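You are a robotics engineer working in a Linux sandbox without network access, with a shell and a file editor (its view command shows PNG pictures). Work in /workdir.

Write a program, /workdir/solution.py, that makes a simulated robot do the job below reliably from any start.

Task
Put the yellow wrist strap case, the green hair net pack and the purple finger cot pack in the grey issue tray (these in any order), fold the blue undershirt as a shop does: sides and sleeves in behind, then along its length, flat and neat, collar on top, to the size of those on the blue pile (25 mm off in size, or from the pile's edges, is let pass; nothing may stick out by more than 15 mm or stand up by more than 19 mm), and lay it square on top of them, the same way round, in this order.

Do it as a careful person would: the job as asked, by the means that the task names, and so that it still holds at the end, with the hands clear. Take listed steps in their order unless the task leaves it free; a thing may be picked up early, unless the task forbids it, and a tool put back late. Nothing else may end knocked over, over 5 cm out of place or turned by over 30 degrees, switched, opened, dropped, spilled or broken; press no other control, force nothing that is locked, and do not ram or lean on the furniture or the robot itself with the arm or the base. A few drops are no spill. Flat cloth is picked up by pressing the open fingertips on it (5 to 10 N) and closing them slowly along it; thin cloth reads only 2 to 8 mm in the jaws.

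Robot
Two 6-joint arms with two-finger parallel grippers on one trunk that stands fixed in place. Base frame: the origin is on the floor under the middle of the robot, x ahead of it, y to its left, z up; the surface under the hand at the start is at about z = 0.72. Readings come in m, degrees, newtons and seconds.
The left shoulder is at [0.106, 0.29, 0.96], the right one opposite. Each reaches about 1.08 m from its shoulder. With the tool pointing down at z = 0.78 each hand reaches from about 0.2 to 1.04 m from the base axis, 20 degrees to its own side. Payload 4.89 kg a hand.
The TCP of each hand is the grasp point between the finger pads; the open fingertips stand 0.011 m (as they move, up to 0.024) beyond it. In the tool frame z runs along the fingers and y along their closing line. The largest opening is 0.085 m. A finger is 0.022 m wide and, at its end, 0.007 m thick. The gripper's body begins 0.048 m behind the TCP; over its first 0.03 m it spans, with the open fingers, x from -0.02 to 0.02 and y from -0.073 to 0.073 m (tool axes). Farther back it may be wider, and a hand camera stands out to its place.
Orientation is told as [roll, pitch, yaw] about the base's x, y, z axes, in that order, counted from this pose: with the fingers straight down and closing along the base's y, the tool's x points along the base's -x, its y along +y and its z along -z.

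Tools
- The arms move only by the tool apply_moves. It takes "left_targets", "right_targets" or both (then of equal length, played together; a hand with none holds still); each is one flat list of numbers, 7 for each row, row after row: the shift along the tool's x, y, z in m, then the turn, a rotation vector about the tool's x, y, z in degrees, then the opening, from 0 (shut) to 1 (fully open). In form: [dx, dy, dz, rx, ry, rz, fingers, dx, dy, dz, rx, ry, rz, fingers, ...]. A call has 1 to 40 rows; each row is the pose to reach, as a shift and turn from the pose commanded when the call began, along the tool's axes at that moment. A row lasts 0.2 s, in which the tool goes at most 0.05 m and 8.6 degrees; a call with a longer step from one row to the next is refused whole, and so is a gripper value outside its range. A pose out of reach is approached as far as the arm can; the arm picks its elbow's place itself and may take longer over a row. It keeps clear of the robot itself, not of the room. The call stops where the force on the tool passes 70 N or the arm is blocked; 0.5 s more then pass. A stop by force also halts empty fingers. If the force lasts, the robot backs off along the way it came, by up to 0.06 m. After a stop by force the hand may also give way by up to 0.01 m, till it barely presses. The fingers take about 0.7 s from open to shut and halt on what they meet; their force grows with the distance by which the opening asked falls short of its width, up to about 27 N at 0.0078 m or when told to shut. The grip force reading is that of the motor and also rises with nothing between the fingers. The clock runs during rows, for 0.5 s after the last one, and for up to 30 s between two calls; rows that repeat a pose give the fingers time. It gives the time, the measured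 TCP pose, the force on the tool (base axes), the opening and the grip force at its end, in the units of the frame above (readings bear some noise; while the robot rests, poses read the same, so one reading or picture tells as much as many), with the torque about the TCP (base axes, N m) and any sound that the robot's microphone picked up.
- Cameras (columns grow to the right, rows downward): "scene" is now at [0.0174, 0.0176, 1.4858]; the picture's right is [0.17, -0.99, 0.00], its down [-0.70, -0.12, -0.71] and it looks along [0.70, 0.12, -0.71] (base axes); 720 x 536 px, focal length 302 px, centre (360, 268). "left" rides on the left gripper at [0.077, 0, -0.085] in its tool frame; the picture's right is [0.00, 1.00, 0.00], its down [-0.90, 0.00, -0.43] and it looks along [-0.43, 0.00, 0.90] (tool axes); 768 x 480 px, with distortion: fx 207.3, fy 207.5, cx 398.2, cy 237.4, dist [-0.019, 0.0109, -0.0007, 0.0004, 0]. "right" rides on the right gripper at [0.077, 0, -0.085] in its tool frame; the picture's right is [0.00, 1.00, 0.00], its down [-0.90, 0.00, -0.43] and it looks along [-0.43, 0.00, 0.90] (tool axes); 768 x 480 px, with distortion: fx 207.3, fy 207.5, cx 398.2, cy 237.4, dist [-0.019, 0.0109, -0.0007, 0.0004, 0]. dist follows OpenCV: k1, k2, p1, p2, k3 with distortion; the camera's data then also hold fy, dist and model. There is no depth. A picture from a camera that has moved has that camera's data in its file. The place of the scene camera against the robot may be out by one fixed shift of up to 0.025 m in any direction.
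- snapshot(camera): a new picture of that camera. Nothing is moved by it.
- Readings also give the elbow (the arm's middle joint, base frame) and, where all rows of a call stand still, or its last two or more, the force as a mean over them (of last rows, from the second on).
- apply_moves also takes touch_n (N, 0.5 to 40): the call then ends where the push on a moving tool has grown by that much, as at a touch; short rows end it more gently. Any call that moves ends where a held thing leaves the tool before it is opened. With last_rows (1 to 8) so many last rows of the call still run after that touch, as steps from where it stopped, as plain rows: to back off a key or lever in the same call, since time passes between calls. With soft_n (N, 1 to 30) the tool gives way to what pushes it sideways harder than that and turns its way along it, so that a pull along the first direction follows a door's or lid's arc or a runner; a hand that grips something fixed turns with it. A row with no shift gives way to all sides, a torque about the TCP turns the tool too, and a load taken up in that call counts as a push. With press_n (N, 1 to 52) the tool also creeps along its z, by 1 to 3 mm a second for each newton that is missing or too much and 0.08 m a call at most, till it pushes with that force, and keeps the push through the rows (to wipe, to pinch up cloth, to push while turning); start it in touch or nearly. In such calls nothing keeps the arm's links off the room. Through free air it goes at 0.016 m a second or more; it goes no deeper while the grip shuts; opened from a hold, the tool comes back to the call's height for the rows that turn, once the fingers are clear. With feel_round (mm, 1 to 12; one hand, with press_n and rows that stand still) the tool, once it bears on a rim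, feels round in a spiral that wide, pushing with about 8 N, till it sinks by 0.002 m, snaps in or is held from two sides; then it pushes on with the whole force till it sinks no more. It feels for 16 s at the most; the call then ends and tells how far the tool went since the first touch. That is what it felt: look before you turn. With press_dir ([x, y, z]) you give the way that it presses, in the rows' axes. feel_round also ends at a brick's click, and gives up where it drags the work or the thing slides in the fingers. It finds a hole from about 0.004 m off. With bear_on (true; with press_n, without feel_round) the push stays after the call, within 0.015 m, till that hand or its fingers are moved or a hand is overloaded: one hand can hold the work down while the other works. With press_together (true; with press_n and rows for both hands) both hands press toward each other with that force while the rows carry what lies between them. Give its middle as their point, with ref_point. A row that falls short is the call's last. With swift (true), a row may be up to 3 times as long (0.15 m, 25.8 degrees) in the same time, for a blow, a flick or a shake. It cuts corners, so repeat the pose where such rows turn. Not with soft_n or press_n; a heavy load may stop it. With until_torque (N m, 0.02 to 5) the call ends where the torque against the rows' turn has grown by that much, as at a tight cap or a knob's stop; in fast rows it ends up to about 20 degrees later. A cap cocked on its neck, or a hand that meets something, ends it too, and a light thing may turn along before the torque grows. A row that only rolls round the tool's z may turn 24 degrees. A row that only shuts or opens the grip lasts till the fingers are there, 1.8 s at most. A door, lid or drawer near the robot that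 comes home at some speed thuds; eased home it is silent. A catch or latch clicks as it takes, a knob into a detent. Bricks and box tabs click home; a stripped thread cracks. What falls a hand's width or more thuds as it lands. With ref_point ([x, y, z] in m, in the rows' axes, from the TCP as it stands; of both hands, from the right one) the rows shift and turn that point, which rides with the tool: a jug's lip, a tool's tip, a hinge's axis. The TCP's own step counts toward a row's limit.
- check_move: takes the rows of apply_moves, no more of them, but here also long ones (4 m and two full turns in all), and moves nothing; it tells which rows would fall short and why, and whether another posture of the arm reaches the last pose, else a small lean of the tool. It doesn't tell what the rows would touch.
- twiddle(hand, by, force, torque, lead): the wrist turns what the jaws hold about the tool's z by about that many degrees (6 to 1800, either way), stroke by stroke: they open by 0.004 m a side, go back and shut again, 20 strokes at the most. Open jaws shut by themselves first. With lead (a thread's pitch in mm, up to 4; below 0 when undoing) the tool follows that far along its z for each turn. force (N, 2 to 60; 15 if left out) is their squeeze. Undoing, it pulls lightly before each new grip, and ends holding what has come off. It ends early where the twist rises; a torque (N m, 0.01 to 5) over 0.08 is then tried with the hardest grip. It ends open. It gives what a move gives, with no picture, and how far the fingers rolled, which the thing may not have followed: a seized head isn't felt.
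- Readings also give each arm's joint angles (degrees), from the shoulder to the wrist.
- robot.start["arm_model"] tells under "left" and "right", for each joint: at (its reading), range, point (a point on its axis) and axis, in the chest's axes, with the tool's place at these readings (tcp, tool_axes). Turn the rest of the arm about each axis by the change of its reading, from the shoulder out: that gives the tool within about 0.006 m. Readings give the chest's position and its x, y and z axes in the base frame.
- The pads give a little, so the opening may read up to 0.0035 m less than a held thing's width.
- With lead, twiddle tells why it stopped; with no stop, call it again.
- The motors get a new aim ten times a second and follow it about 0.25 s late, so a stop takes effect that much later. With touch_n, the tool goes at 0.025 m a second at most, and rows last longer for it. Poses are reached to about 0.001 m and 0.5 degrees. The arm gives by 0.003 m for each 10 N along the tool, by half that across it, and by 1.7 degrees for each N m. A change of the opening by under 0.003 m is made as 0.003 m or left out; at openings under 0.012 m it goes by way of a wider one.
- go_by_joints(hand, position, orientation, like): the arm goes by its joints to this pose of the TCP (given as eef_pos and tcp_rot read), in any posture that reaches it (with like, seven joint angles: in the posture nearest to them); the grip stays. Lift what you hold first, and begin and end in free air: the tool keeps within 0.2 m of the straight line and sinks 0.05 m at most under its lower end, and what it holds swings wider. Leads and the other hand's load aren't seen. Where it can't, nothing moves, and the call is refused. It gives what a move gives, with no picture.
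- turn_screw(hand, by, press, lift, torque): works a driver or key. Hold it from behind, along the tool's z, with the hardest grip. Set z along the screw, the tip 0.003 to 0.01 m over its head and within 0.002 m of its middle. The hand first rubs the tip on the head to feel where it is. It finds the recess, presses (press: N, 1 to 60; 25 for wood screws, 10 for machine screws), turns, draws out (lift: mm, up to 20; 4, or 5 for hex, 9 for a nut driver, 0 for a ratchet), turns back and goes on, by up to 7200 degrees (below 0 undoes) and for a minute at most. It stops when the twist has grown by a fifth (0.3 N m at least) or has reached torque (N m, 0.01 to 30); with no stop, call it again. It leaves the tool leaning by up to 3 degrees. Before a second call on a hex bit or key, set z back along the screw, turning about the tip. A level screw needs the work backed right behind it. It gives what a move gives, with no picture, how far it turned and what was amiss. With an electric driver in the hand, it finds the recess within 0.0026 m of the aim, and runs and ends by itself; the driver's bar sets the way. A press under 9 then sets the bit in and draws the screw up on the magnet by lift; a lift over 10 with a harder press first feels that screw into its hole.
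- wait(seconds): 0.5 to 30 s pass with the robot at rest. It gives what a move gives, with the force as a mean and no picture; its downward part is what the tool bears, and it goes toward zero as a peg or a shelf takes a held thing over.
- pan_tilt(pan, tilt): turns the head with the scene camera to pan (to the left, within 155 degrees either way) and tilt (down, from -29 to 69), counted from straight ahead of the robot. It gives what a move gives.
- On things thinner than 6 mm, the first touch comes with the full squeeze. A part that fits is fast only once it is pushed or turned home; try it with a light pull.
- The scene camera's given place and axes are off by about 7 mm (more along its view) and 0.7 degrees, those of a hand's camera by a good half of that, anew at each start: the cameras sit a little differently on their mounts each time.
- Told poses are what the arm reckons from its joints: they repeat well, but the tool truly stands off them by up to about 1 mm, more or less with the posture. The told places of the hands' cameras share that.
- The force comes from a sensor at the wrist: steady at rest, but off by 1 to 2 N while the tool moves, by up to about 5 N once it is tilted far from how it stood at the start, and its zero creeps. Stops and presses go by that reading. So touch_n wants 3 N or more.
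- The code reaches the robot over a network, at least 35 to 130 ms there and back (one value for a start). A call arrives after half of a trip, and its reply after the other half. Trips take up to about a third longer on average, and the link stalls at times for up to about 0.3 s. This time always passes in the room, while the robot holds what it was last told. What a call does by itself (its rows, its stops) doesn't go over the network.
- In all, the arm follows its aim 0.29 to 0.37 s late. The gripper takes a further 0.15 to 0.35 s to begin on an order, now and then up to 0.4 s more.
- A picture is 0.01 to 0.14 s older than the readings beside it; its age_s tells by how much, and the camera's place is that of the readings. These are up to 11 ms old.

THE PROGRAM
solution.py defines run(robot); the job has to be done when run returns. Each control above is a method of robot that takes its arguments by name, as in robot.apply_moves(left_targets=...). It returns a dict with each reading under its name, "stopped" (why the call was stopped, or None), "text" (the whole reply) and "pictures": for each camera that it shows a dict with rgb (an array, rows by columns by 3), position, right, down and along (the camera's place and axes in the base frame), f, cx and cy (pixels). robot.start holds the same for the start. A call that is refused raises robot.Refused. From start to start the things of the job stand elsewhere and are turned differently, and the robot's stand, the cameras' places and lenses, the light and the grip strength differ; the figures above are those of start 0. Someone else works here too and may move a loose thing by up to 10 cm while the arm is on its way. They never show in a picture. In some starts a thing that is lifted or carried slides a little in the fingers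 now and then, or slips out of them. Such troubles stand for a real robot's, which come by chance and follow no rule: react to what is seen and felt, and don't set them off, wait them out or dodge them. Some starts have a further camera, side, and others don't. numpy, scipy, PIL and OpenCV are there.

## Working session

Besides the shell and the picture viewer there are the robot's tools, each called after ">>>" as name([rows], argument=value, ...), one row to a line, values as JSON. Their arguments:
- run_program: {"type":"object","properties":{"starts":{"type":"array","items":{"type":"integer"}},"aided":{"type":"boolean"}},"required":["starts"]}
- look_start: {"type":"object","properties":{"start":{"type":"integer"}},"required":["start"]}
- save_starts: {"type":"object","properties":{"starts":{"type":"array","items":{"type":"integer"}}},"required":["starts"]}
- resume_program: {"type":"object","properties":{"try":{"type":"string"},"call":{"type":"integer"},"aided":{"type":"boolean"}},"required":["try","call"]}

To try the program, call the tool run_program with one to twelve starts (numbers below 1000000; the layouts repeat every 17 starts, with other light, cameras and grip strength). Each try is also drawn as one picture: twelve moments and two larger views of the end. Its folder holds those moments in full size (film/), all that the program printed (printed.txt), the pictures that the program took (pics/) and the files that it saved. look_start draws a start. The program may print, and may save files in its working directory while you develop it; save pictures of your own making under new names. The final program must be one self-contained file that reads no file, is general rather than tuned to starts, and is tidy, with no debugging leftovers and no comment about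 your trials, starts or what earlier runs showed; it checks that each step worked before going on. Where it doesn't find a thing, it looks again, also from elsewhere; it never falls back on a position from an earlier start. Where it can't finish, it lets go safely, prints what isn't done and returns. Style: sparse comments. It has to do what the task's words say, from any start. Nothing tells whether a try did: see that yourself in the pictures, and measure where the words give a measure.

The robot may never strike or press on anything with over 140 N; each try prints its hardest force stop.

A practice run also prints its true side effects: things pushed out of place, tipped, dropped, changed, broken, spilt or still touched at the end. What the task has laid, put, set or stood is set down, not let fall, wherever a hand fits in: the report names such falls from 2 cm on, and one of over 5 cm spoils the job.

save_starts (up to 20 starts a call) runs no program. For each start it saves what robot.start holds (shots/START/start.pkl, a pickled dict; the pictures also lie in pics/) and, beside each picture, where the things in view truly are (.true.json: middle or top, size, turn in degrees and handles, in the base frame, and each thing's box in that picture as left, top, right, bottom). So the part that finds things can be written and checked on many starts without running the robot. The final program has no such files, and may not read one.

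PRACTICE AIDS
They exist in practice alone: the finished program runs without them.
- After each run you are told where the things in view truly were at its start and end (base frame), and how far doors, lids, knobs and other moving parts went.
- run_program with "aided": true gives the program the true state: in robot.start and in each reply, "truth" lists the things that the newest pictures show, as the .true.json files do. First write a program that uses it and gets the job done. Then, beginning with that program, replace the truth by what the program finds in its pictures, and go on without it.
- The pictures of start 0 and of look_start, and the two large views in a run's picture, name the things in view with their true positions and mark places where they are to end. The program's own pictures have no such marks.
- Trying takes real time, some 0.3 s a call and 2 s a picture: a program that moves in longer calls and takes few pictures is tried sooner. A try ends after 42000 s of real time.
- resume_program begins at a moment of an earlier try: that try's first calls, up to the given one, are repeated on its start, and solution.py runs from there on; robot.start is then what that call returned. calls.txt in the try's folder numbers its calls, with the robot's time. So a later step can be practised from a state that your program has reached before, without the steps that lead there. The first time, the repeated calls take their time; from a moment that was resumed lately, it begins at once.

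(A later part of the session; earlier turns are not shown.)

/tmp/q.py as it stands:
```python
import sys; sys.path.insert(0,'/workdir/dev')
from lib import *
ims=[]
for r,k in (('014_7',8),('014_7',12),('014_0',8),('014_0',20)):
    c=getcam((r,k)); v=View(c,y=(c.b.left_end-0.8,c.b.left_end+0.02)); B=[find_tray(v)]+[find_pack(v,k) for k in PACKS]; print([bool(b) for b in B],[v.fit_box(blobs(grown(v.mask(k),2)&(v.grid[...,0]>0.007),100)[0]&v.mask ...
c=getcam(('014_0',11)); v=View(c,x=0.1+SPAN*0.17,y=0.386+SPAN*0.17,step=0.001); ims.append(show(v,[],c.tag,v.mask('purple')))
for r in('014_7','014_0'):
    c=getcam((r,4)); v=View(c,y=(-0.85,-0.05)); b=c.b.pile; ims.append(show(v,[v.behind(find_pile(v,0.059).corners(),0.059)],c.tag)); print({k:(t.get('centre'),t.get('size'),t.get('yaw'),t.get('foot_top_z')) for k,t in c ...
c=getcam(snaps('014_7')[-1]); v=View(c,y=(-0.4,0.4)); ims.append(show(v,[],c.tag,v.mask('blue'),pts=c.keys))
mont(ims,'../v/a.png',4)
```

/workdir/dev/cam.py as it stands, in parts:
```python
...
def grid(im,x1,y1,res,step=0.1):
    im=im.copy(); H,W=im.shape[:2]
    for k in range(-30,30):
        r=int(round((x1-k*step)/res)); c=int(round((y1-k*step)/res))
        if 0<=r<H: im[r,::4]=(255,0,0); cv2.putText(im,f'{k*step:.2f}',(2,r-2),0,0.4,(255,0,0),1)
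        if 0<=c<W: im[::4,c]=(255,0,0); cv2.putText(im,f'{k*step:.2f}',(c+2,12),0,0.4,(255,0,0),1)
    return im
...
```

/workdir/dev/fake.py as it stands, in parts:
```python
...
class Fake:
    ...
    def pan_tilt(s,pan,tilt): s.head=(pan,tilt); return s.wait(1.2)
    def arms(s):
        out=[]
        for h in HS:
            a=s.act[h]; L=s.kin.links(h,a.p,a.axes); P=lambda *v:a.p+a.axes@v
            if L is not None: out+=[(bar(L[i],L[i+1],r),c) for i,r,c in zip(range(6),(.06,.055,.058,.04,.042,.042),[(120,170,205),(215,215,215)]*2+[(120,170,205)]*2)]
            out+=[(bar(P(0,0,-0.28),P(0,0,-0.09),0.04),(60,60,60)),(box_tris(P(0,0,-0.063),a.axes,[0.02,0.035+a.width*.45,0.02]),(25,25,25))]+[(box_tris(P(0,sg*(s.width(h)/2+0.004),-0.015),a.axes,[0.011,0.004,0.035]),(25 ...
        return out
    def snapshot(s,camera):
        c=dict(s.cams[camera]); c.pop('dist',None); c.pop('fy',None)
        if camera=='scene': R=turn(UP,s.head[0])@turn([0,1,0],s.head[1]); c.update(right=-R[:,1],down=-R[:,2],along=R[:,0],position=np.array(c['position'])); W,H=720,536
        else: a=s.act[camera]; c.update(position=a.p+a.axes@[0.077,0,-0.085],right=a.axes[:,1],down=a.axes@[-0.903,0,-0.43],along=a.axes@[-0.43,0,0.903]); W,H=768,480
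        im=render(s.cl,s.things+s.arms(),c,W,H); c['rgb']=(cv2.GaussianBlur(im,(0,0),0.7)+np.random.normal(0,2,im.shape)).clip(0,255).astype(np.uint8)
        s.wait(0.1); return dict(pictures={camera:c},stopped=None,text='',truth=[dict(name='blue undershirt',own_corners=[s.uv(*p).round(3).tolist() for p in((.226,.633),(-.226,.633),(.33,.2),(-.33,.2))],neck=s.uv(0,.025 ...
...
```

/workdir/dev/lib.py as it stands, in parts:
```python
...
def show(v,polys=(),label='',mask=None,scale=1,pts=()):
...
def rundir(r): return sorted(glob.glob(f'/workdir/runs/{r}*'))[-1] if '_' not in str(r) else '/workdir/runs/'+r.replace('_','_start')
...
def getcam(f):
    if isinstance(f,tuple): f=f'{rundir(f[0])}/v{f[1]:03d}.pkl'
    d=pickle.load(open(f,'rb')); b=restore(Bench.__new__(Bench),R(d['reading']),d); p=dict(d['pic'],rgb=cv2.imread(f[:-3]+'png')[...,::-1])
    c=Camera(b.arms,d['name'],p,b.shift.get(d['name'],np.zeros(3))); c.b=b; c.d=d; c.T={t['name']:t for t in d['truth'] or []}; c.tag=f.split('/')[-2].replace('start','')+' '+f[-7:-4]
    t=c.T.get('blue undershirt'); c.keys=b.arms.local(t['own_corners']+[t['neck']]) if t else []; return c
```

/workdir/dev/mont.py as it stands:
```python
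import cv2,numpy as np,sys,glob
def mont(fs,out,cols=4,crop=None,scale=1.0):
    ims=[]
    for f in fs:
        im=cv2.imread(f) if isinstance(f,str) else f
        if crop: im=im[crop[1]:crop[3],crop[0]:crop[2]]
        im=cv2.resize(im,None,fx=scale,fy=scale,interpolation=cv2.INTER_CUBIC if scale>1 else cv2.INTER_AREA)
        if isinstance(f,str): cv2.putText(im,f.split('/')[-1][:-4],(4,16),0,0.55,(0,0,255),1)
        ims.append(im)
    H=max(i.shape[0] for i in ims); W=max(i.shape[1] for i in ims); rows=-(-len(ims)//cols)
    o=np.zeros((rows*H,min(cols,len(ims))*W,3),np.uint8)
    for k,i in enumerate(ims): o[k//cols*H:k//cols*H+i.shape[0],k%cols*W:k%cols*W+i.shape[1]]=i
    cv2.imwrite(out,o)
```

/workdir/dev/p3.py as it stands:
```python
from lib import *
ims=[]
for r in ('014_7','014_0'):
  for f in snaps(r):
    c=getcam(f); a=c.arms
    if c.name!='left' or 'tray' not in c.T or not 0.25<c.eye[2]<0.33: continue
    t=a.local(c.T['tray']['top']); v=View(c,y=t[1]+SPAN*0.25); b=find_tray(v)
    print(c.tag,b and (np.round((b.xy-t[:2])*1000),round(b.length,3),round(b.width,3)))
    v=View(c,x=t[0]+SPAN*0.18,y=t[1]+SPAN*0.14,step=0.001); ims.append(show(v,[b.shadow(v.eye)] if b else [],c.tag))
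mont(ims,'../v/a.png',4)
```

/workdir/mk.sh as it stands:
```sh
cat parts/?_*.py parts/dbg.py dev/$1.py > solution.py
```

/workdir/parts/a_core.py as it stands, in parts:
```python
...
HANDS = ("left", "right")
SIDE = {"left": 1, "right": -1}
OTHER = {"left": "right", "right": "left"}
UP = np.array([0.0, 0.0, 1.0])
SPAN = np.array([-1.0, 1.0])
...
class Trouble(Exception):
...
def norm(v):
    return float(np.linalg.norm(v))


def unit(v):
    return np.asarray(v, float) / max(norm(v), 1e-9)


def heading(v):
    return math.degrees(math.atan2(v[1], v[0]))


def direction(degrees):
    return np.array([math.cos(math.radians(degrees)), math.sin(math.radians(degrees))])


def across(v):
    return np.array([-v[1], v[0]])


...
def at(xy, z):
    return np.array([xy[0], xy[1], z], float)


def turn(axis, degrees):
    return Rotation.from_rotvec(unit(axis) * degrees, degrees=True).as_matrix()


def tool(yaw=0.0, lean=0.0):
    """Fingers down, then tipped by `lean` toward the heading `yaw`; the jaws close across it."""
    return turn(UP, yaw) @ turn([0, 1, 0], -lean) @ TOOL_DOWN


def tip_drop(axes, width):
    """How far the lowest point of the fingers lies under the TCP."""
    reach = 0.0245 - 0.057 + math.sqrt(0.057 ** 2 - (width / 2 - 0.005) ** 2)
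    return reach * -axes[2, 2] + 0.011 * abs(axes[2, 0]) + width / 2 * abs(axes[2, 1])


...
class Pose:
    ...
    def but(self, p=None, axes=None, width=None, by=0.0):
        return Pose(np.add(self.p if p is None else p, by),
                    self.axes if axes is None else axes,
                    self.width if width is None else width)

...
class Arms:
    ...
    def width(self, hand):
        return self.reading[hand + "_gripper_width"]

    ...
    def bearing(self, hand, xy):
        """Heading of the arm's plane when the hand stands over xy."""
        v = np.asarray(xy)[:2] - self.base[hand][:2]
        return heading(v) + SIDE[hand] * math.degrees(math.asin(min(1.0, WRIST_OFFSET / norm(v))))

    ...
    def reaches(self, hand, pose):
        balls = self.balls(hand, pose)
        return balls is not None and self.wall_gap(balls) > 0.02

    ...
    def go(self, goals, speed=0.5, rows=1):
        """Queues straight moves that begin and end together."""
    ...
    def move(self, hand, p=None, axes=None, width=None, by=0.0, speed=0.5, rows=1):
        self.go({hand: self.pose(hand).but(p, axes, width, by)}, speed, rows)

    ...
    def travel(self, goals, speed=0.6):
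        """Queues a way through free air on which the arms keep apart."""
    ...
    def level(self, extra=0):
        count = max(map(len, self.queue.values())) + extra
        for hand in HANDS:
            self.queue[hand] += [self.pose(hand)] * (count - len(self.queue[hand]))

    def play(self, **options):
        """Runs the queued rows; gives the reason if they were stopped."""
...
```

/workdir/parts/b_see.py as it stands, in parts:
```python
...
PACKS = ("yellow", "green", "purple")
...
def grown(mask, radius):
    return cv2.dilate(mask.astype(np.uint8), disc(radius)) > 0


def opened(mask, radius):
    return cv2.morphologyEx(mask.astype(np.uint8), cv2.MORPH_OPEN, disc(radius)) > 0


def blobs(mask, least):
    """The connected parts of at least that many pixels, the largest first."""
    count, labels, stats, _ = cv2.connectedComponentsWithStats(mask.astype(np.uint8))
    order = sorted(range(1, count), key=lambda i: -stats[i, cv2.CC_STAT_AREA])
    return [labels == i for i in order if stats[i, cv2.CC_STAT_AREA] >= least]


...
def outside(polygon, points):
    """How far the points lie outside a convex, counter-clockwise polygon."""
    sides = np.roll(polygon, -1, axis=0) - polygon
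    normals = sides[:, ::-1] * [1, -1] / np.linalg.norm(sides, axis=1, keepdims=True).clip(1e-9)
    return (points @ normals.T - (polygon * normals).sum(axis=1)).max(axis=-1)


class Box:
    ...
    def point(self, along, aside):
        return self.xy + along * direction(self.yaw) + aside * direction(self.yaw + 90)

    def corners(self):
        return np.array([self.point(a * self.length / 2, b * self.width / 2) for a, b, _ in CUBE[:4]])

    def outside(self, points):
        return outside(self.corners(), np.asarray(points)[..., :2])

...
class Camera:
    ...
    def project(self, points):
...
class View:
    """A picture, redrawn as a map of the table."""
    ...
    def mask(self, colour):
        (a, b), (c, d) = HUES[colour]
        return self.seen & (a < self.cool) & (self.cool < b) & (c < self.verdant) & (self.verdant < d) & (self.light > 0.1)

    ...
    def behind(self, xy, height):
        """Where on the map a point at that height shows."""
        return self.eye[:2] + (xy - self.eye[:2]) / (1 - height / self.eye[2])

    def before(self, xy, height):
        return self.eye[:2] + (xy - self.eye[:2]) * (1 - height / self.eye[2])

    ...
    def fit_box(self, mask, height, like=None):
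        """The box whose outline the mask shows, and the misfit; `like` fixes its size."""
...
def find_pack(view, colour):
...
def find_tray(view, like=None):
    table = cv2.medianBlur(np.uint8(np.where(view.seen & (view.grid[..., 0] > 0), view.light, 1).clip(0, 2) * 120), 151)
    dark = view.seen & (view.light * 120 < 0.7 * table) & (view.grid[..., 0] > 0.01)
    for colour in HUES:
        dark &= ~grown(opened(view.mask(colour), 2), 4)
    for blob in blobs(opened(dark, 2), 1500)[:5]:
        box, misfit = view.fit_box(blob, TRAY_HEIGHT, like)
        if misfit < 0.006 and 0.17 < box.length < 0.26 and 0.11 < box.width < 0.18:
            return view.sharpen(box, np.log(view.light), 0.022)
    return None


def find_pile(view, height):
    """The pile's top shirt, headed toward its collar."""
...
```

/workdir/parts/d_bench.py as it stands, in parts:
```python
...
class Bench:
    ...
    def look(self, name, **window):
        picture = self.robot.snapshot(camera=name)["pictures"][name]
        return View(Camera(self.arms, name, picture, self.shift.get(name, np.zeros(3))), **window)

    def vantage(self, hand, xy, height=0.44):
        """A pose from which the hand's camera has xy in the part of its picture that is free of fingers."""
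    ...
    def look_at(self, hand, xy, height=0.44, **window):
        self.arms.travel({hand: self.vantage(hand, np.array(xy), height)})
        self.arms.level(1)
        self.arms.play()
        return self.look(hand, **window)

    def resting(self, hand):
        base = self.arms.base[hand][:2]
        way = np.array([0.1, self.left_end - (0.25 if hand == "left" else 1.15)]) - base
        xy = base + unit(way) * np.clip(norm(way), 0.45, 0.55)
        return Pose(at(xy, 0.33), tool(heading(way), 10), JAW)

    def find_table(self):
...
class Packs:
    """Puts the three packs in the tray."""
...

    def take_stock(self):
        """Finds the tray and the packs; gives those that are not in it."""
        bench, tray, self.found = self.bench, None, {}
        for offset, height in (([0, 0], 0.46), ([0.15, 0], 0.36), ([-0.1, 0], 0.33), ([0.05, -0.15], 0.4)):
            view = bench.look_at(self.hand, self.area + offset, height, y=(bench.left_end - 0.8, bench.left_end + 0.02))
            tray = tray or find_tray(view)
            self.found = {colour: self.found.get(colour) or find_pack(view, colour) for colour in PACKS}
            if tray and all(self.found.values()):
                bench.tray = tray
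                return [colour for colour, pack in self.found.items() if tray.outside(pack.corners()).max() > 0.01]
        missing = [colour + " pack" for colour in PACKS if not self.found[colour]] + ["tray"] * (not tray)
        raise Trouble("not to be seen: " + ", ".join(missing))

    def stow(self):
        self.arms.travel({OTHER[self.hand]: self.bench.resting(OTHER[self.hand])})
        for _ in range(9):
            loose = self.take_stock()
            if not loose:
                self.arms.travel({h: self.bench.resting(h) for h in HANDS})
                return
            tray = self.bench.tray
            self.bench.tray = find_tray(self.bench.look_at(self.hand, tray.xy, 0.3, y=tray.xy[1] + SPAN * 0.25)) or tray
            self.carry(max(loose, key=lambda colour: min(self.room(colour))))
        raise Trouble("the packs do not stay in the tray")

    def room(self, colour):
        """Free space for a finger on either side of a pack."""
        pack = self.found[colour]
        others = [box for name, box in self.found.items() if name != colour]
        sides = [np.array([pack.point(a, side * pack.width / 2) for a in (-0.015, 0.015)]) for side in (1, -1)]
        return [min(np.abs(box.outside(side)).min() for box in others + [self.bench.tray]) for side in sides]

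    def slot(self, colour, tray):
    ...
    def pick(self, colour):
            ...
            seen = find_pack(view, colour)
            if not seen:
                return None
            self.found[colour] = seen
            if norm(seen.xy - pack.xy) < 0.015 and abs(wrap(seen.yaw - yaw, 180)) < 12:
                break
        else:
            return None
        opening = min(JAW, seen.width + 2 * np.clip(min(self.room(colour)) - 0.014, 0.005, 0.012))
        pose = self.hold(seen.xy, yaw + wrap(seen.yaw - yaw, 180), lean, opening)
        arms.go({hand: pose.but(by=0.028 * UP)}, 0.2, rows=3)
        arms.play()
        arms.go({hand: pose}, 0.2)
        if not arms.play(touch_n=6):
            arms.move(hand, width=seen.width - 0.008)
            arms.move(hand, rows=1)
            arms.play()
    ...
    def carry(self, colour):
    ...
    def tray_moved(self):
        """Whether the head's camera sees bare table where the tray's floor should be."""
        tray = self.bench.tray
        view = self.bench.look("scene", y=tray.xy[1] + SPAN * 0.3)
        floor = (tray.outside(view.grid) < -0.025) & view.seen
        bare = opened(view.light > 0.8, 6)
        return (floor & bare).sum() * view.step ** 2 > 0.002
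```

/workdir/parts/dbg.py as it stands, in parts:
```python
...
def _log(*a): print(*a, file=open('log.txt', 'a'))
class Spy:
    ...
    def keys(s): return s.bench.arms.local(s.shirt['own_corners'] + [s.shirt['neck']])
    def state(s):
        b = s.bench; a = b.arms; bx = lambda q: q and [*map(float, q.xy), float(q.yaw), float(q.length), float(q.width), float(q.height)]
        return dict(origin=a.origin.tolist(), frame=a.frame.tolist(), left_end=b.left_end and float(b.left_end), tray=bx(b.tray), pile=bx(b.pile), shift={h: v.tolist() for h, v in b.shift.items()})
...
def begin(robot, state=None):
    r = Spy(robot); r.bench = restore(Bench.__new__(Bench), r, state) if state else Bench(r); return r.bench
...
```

View /workdir/v/a.png

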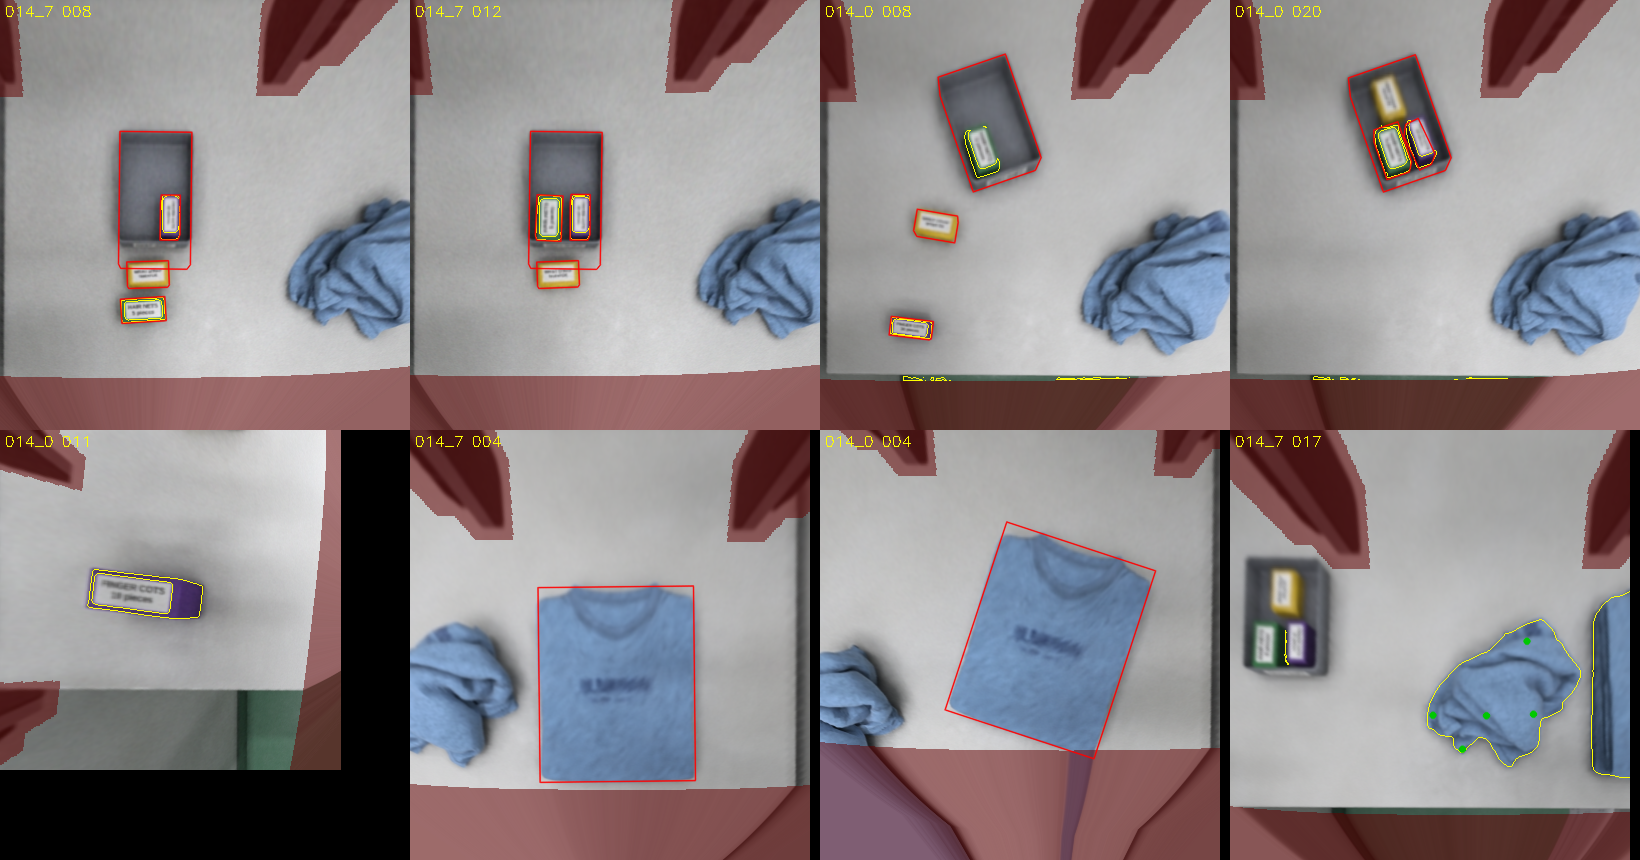

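```bash
cd /workdir && python - <<'E'
s=open('parts/b_see.py').read()
s=s.replace('0.7 * table','0.6 * table').replace('blobs(opened(dark, 2), 1500)[:5]:\n        box, misfit = view.fit_box(blob,','blobs(grown(dark, 3), 1500)[:5]:\n        box, misfit = view.fit_box(blob & dark,').replace('np.log(view.light), 0.022','np.log(np.minimum(view.rgb.max(axis=2), 0.85)), 0.02')
s=s.replace('''        dark &= ~grown(opened(view.mask(colour), 2), 4)
''','''        dark &= ~grown(opened(view.mask(colour), 2), 8 if colour == "blue" else 2) & ~view.mask(colour)
    dark = opened(dark, 1)
''')
open('parts/b_see.py','w').write(s)
s=open('parts/d_bench.py').read()
i=s.index('    def take_stock'); j=s.index('    def room(')
s=s[:i]+'''    def take_stock(self):
        """Finds the tray and the packs that are not in it."""
        bench, tray, stowed, self.found = self.bench, None, set(), {}
        for offset, height in (([0, 0], 0.46), ([0.15, 0], 0.36), ([-0.1, 0], 0.33), ([0.05, -0.15], 0.4)):
            view = bench.look_at(self.hand, self.area + offset, height, y=(bench.left_end - 0.8, bench.left_end))
            tray = find_tray(view) or tray
            for colour in set(PACKS) - stowed:
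                if tray and (view.mask(colour) & (tray.outside(view.before(view.grid, 0.03)) < -0.008)).sum() > 60:
                    stowed.add(colour)
                pack = find_pack(view, colour)
                if pack and tray and tray.outside(pack.corners()).max() > 0.01:
                    self.found[colour] = pack
            missing = [colour + " pack" for colour in PACKS if colour not in stowed | set(self.found)]
            if not missing:
                bench.tray = tray
                return
        raise Trouble("not to be seen: " + (", ".join(missing) if tray else "the tray"))

    def stow(self):
        bench, other = self.bench, OTHER[self.hand]
        self.arms.travel({other: bench.vantage(other, self.area - [0, 0.45]) if other == "right" else bench.resting(other)})
        for _ in range(9):
            self.take_stock()
            xy = bench.tray.xy
            bench.tray = find_tray(bench.look_at(self.hand, xy, 0.3, y=xy[1] + SPAN * 0.25)) or bench.tray
            if not self.found:
                self.arms.travel({self.hand: bench.resting(self.hand)})
                return
            self.carry(max(self.found, key=lambda colour: self.room(colour)))
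        raise Trouble("the packs do not stay in the tray")

'''+s[j:]
s=s.replace('''        sides = [np.array([pack.point(a, side * pack.width / 2) for a in (-0.015, 0.015)]) for side in (1, -1)]
        return [min(np.abs(box.outside(side)).min() for box in others + [self.bench.tray]) for side in sides]''','''        sides = [pack.point(a, b) for a in SPAN * 0.015 for b in SPAN * pack.width / 2]
        return min(np.abs(box.outside(sides)).min() for box in others + [self.bench.tray])''').replace('min(self.room(colour)) - 0.014','self.room(colour) - 0.014').replace("for a finger on either side of a pack","for the fingers beside a pack")
s=s.replace('''self.bench.look("scene", y=tray.xy[1] + SPAN * 0.3)
        floor = (tray.outside(view.grid) < -0.025) & view.seen
        bare = opened(view.light > 0.8, 6)
        return (floor & bare).sum() * view.step ** 2 > 0.002''','''self.bench.look(OTHER[self.hand], y=(tray.xy[1] - 0.6, tray.xy[1] + 0.2))
        bare = opened(view.seen & (view.light > 0.8), 10)
        return (bare & (tray.outside(view.grid) < -0.005)).sum() * view.step ** 2 > 0.0015''').replace("the head's camera sees bare","the other hand's camera sees bare")
open('parts/d_bench.py','w').write(s)
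E
cd dev; python p3.py; python /tmp/q.py | head -4
```

```text
014_7 006 (array([-4.,  0.]), np.float64(0.202), np.float64(0.132))
014_7 010 (array([-3.,  0.]), np.float64(0.202), np.float64(0.133))
014_7 014 (array([-4., -0.]), np.float64(0.202), np.float64(0.132))
014_0 006 (array([-1.,  0.]), np.float64(0.203), np.float64(0.133))
014_0 010 (array([-1., -0.]), np.float64(0.203), np.float64(0.133))
014_0 014 (array([-1., -1.]), np.float64(0.203), np.float64(0.133))
014_0 018 (array([-1., -0.]), np.float64(0.203), np.float64(0.133))
[True, True, True, True] [0.0005490193722178483, 0.00053211673383225, 0.0002585830019083368]
[True, True, True, True] [0.0005815342308396475, 0.0007781211139921496, 0.00032531745957090264]
[False, True, False, True] [0.0006739861973269036, 0.0033943809607021127, 0.0005781161843580386]
[True, False, True, True] [0.003381199222398259, 0.0008830127663843067, 0.00287373816956378]
```

```bash
cd /workdir && cat > parts/e_cloth.py <<'E'


# ---------------------------------------------------------------- handling cloth

class Hands:
    """Pinches, carries and lets go of cloth. Points are those of the fingertips."""

    def __init__(self, bench):
        self.bench, self.arms = bench, bench.arms

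    def tip(self, hand):
        pose = self.arms.pose(hand)
        return pose.p + 0.024 * pose.axes[:, 2]

    def carrying(self, hand, tip, yaw, width=0.0):
        """The most upright pose with the fingertips there."""
        outward = at(direction(self.arms.bearing(hand, tip)), 0)
        for lean in range(0, 91, 6):
            axes = turn(np.cross(outward, UP), lean) @ tool(yaw)
            pose = Pose(tip - 0.024 * axes[:, 2], axes, width)
            if self.arms.reaches(hand, pose.but(by=0.015 * outward)):
                return pose
        raise Trouble(f"the {hand} hand does not reach {np.round(tip, 2)}")

    def carry(self, left, right, speed=0.24):
        """Queues a move of both hands, their jaws closing across the line between them."""
        tips = {"left": np.array(left), "right": np.array(right)}
        self.arms.go({h: self.carrying(h, tips[h], heading(tips[OTHER[h]] - tips[h])) for h in HANDS}, speed)

    def touching(self, hand, xy, yaw, width, floor=0.0):
        for lean in (0, 10, -10, 20, -20, 30, -30, -40):
            axes = tool(yaw, lean)
            pose = Pose(at(xy, floor + 0.0008 + tip_drop(axes, width)), axes, width)
            if self.arms.reaches(hand, pose.but(by=-0.01 * UP)):
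                return pose
        raise Trouble(f"the {hand} hand does not reach the cloth at {np.round(xy, 2)}")

    def pinch(self, poses):
        """Presses the open fingertips on the cloth and shuts them; gives the hands that hold some."""
        arms = self.arms
        arms.travel({h: pose.but(by=0.07 * UP) for h, pose in poses.items()})
        arms.go({h: pose.but(by=0.008 * UP) for h, pose in poses.items()}, 0.16)
        arms.go(poses)
        arms.play()
        for hand in poses:
            arms.move(hand, width=0.0, by=0.001 * UP)
        arms.play()
        return [h for h in poses if self.holds(h)]

    def holds(self, hand):
        return self.arms.width(hand) > 0.0005

    def stretch(self, most):
        """Draws the hands apart till the cloth between them is taut; gives its length."""
        line = self.tip("left") - self.tip("right")
        self.arms.play()
        step = unit(line) * (most - norm(line)) / 2
        self.arms.go({h: self.arms.pose(h).but(by=step * SIDE[h]) for h in HANDS}, 0.2)
        self.arms.play(touch_n=3)
        return norm(self.tip("left") - self.tip("right"))

    def release(self, hands=HANDS, width=0.04):
        arms = self.arms
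        arms.level()
        arms.go({h: arms.pose(h).but(width=width) for h in hands})
        arms.go({h: arms.pose(h).but(by=0.03 * UP - 0.05 * arms.pose(h).axes[:, 2]) for h in hands}, 0.2)
        arms.level()
E
cat > dev/g0.py <<'E'

class G:
    def __init__(s,robot,state=None):
        s.b=begin(robot,state); s.a=s.b.arms; s.r=s.b.robot; s.h=Hands(s.b)
    def prep(s):
        b=s.b; b.find_table(); b.find_pile(); Packs(b).stow(); s.a.play(); s.r.pan_tilt(pan=0,tilt=35); _log('STATE',s.r.state())
    def scene(s): s.a.play(); s.r.snapshot(camera='scene'); return s.r.keys()
    @property
    def y0(s): return s.b.pile.corners()[:,1].max()+0.04
    def inside(s,v,xy,d=0.018):
        m=opened(v.mask('blue'),2)&(np.linalg.norm(v.grid-xy[:2],axis=2)<0.06); u=unit(v.grid[m].mean(0)-xy[:2]); return xy[:2]+d*u,heading(u)
    def both_look(s,x=0.22,y=None):
        b,a=s.b,s.a; y=s.y0+0.32 if y is None else y
        a.travel({'left':b.resting('left')}); a.queue['right']=a.queue['right'][:]; v=b.look_at('right',[x,y-0.08]); s.r.snapshot(camera='scene'); return v,s.r.keys()
    def g1(s):
        b,a,h=s.b,s.a,s.h; v=b.look_at('right',[0.25,s.y0+0.15]); c=s.r.keys()
        xy,yaw=s.inside(v,c[3],0.008); a.travel({'right':b.resting('right')}); assert h.pinch({'left':h.touching('left',xy,yaw,0.035)})
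        a.move('left',by=0.1*UP); a.go({'left':h.carrying('left',np.array([0.2,s.y0+0.14,0.76]),-60)}); a.level(2); c=s.scene(); L=0.76-c[:,2].min()
        a.go({'left':h.carrying('left',np.array([0.2,s.y0+0.17,L]),-60)},0.3); a.go({'left':h.carrying('left',np.array([0.2,s.y0+0.64,L-0.4]),-90)},0.3)
        v=b.look_at('right',[0.2,s.y0+0.12],0.36); s.r.snapshot(camera='scene'); return v
    def g2(s,v):
        b,a,h=s.b,s.a,s.h; c=s.r.keys(); xy,yaw=s.inside(v,c[1]); assert h.pinch({'right':h.touching('right',xy,90,0.035)})
        y=s.y0+0.28; h.carry([0.12,y+0.3,0.52],[0.12,y-0.3,0.52],0.45); w=h.stretch(0.74)-0.015; _log('span',w); s.scene(); return w
    def comb(s,w,y,end,z=0.12,skew=0.0):
        h=s.h; d=math.sqrt(w*w-skew*skew)/2
        h.carry([-0.05,y+d,0.4],[-0.05,y-d,0.4+skew],0.45); h.carry([-0.08,y+d,0.08],[-0.08,y-d,0.08+skew],0.45); s.a.level(1)
        h.carry([0.05,y+d,0.05],[0.05+skew*0.9,y-d,0.05+skew*0.43]); h.carry([end,y+d,z],[end+skew*0.9,y-d,z+skew*0.43])
    def g3(s):
        b,a,h=s.b,s.a,s.h; c=s.scene(); t=h.tip('left'); a.go({'left':h.carrying('left',t*[1,1,0]+[-0.02,-0.1,0.07],-90)},0.24); h.release(['left']); v=b.look_at('left',[0.18,c[4][1]+0.05],0.36); c=s.r.keys()
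        A=c[2][:2]-c[4][:2]; u=direction(heading(A)-28); xy=c[4][:2]+0.11*u+0.008*across(u); _log('shoulder',xy,norm(A))
        assert h.pinch({'left':h.touching('left',xy,heading(h.tip('right')[:2]-xy),0.035)})
        y=s.y0+0.3; h.carry(h.tip('left')+[0.05,0.05,0.25],h.tip('right')*[1,1,0]+[-0.03,0,0.3],0.4); h.carry([0.12,y+0.27,0.5],[0.12,y-0.27,0.6],0.45); w=h.stretch(0.66)-0.01; _log('span',w); s.scene(); return w
E
cat dev/g0.py > dev/f2.py; cat >> dev/f2.py <<'E'
@logged
def run(robot):
    g=G(robot); g.prep(); h=g.h
    w=g.g2(g.g1()); g.comb(w,g.y0+0.28,0.44,0.16); w=g.g3(); g.comb(w,g.y0+0.3,0.36,0.07,0.11); g.scene()
    h.carry(h.tip('left')*[1,1,0]+[0,-0.005,0.045],h.tip('right')*[1,1,0]+[0,0.005,0.03]); h.release(); g.both_look()
E
sh mk.sh f2
```

```text
(no output)
```

>>> run_program(starts=[21,1], aided=true)

```text
start 21: the program ran to its end; ended at 130 s after 90 calls; force stops 0; side effects: undershirt is still touched; picture: runs/015_start21/film.png
truly, at the start (base frame, m): yellow wrist strap case middle [0.678, 0.432, 0.733], turned -84.0 degrees; tray top [0.888, 0.401, 0.724], turned -123.0 degrees; green hair net pack middle [0.568, 0.374, 0.735], turned -91.0 degrees; purple finger cot pack middle [0.488, 0.367, 0.735], turned 80.0 degrees; blue undershirt middle [0.69, -0.026, 0.759], its own corners (two of the hem, then the upper outer ends) [[0.561, 0.005, 0.722], [0.642, -0.012, 0.722], [0.684, -0.096, 0.721], [0.598, 0.086, 0.721]], the middle of its top edge [0.811, -0.023, 0.722], 14% lying open; grey issue tray middle [0.888, 0.401, 0.737], turned -123.0 degrees
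truly, at the end (base frame, m): yellow wrist strap case middle [0.922, 0.375, 0.737], turned -33.0 degrees; tray top [0.888, 0.4, 0.724], turned -123.0 degrees; green hair net pack middle [0.858, 0.448, 0.739], turned -33.0 degrees; purple finger cot pack middle [0.828, 0.399, 0.739], turned 146.0 degrees; blue undershirt middle [0.833, -0.018, 0.743], its own corners (two of the hem, then the upper outer ends) [[0.759, -0.07, 0.728], [0.877, -0.347, 0.862], [0.566, -0.139, 0.721], [0.863, 0.21, 0.752]], the middle of its top edge [0.708, 0.193, 0.722], 46% lying open; folded blue undershirt middle [0.786, -0.487, 0.769], turned -92.0 degrees; folded blue undershirt middle [0.803, -0.488, 0.749], turned -91.0 degrees; folded blue undershirt middle [0.797, -0.486, 0.729], turned -93.0 degrees; grey issue tray middle [0.888, 0.4, 0.737], turned -123.0 degrees
wall 10:32:11
Traceback (most recent call last):
  File "solution.py", line 873, in run
    try: f(robot)
         ~^^^^^^^
  File "solution.py", line 911, in run
    w=g.g2(g.g1()); g.comb(w,g.y0+0.28,0.44,0.16); w=g.g3(); g.comb(w,g.y0+0.3,0.36,0.07,0.11); g.scene()
                                                     ~~~~^^
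  File "solution.py", line 906, in g3
    assert h.pinch({'left':h.touching('left',xy,heading(h.tip('right')[:2]-xy),0.035)})
           ~~~~~~~^^^^^^^^^^^^^^^^^^^^^^^^^^^^^^^^^^^^^^^^^^^^^^^^^^^^^^^^^^^^^^^^^^^^^
AssertionError

start 1: the program ran to its end; ended at 113 s after 73 calls; force stops 0; side effects: undershirt is still touched; picture: runs/015_start1/film.png
truly, at the start (base frame, m): yellow wrist strap case middle [0.779, 0.34, 0.733], turned -68.0 degrees; tray top [0.953, 0.36, 0.724], turned -101.0 degrees; green hair net pack middle [0.679, 0.245, 0.735], turned -82.0 degrees; purple finger cot pack middle [0.588, 0.374, 0.735], turned 77.0 degrees; blue undershirt middle [0.792, -0.047, 0.759], its own corners (two of the hem, then the upper outer ends) [[0.682, 0.027, 0.722], [0.752, -0.017, 0.722], [0.762, -0.11, 0.721], [0.746, 0.091, 0.721]], the middle of its top edge [0.907, -0.086, 0.722], 14% lying open
truly, at the end (base frame, m): yellow wrist strap case middle [1.004, 0.351, 0.737], turned -10.0 degrees; green hair net pack middle [0.91, 0.396, 0.739], turned -11.0 degrees; purple finger cot pack middle [0.899, 0.339, 0.739], turned -10.0 degrees; blue undershirt middle [0.874, -0.121, 0.742], its own corners (two of the hem, then the upper outer ends) [[0.756, -0.189, 0.739], [0.877, -0.439, 0.797], [0.624, -0.265, 0.723], [0.905, 0.19, 0.749]], the middle of its top edge [0.759, 0.069, 0.723], 47% lying open; folded blue undershirt middle [0.864, -0.526, 0.769], turned -91.0 degrees; folded blue undershirt middle [0.88, -0.526, 0.749], turned -89.0 degrees; folded blue undershirt middle [0.876, -0.523, 0.729], turned -92.0 degrees; grey issue tray middle [0.953, 0.36, 0.737], turned -101.0 degrees
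wall 10:32:11
Traceback (most recent call last):
  File "solution.py", line 873, in run
    try: f(robot)
         ~^^^^^^^
  File "solution.py", line 911, in run
    w=g.g2(g.g1()); g.comb(w,g.y0+0.28,0.44,0.16); w=g.g3(); g.comb(w,g.y0+0.3,0.36,0.07,0.11); g.scene()
                                                     ~~~~^^
  File "solution.py", line 906, in g3
    assert h.pinch({'left':h.touching('left',xy,heading(h.tip('right')[:2]-xy),0.035)})
           ~~~~~~~^^^^^^^^^^^^^^^^^^^^^^^^^^^^^^^^^^^^^^^^^^^^^^^^^^^^^^^^^^^^^^^^^^^^^
AssertionError
```

```bash
cd /workdir/dev; cat > sh.py <<'E'
"""sh.py run[,run] [first snap] [cols] [scale]: log and pictures"""
from lib import *
import re
ims=[]; A=sys.argv[1:]+['']*4
for r in A[0].split(','):
    txt=open(rundir(r)+'/log.txt').read(); txt=txt.split('STATE')[-1].split('\n',1)[1] if 'STATE' in txt else txt
    if 'q' not in A[1]: print(re.sub(r'STOP .*','STOP',re.sub(r'\[\d+s t=([\d.]+)\]',r't\1',txt)).replace(', ',',').replace('0.','.').replace('np.float64',''))
    for k in re.findall(r'snap v(\d+)',txt):
        c=getcam((r,int(k)))
        if c.name=='scene':
            if 'h' in A[1]: continue
            u=c.project(np.array([0.2,-0.03,0.2])); f=c.picture['f']; im=cv2.getRectSubPix(cv2.resize(np.ascontiguousarray(c.picture['rgb'][...,::-1]),None,fx=400/f,fy=400/f),(500,400),tuple((u*400/f).tolist())); cv2.putText(im,c.tag,(4,16),0,0.5,(0,255,255),1)
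        else:
            if 's' in A[1]: continue
            y=c.b.pile.corners()[:,1].max(); y=y-0.15 if c.eye[1]>y+0.1 else y-0.4; v=View(c,x=(-0.12,0.68),y=(y,y+1.0)); im=show(v,[],c.tag,pts=[v.behind(p[:2],p[2]) for p in c.keys])
        ims.append(im)
mont(ims,'../v/a.png',int(A[2] or 4),scale=float(A[3] or 0.8))
E
python sh.py 015_21,015_1 q; python sh.py 015_21 >/tmp/l.txt; cat /tmp/l.txt | head -50;  python sh.py 015_21,015_1 q
```

```text
#46 t97.0 2 |l [.099,.369,.329] F[.8,-.1,.5] w.0847 |r [.181,-.157,.369] F[-.8,-.1,-.6] w.0847 
  snap v026 right [[.101,.005,.002],[.182,-.012,.002],[.224,-.096,.001],[.138,.086,.001],[.351,-.023,.002]] top .832
#47 t10.8 11 |l [.142,.078,.028] F[-2.0,.3,14.7] w.0355 |r [.099,-.531,.329] F[-.3,-.9,-.4] w.0847 
#48 t102.2 1 |l [.143,.078,.029] F[-1.0,-.6,14.7] w.0051 
#49 t104.8 10 |l [.181,-.157,.77] F[-.2,-.4,-2.1] w.0036 |r [.1,-.531,.329] F[-.5,-.5,-.4] w.0847 
  snap v027 scene [[.14,-.152,.394],[.144,-.287,.161],[.298,-.27,.201],[.195,-.161,.752],[.226,-.141,.462]] top 1.507
#50 t109.3 18 |l [.199,.332,.222] F[.7,-.6,.0] w.0032 |r [.159,-.186,.289] F[-1.1,-.1,.5] w.0847 
  snap v028 right [[.184,.133,.002],[.066,-.166,.002],[.263,-.203,.003],[.2,.341,.2],[.255,.121,.002]] top .932
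  snap v029 scene [[.184,.133,.002],[.066,-.166,.002],[.263,-.203,.003],[.2,.341,.2],[.255,.121,.002]] top .932
#51 t111.8 8 |l [.199,.333,.223] F[.4,-.3,-.2] w.0032 |r [.084,-.16,.027] F[.4,-1.3,7.8] w.0355 
#52 t113.2 1 |r [.084,-.16,.028] F[-.1,-.7,1.8] w.0036 
#53 t116.0 7 |l [.119,.272,.543] F[.7,-.8,-.7] w.0032 |r [.12,-.327,.544] F[-.5,.6,-1.3] w.0032 
#54 t118.3 2 touch_n=3 |l [.119,.303,.543] F[.4,-2.5,-.5] w.0032 |r [.12,-.358,.544] F[.2,2.4,-.6] w.0032 STOP
span .6462016712017598
  snap v030 scene [[.083,-.043,.275],[.098,-.348,.505],[.152,-.135,.083],[.12,.312,.521],[.129,.215,.189]] top 1.255
#55 t123.0 20 |l [.441,.296,.185] F[.4,-2.0,.1] w.0032 |r [.44,-.35,.185] F[-.2,1.6,.1] w.0032 
  snap v031 scene [[.307,-.047,.008],[.418,-.342,.146],[.121,-.138,.002],[.441,.305,.163],[.234,.217,.002]] top .894
#56 t126.9 12 |l [.139,.268,.289] F[.8,.0,-.2] w.0851 |r [.44,-.35,.184] F[-.4,.0,-1.0] w.0032 
  snap v032 left [[.299,-.067,.008],[.417,-.347,.143],[.108,-.138,.001],[.41,.213,.032],[.255,.204,.002]] top .893
shoulder [.17370801 .12892234] .3722539455801644
#57 t129.0 7 |l [.174,.13,.025] F[.4,-.4,1.2] w.0348 |r [.44,-.35,.184] F[-.5,-.2,-.4] w.0032 
#58 t13.4 1 |l [.174,.13,.026] F[.8,.3,1.5] w.0 
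Traceback (most recent call last):
  File "solution.py",line 873,in run
    try: f(robot)
         ~^^^^^^^
  File "solution.py",line 911,in run
    w=g.g2(g.g1()); g.comb(w,g.y0+.28,.44,.16); w=g.g3(); g.comb(w,g.y0+.3,.36,.07,.11); g.scene()
                                                     ~~~~^^
  File "solution.py",line 906,in g3
    assert h.pinch({'left':h.touching('left',xy,heading(h.tip('right')[:2]-xy),.035)})
           ~~~~~~~^^^^^^^^^^^^^^^^^^^^^^^^^^^^^^^^^^^^^^^^^^^^^^^^^^^^^^^^^^^^^^^^^^^^^
AssertionError
```

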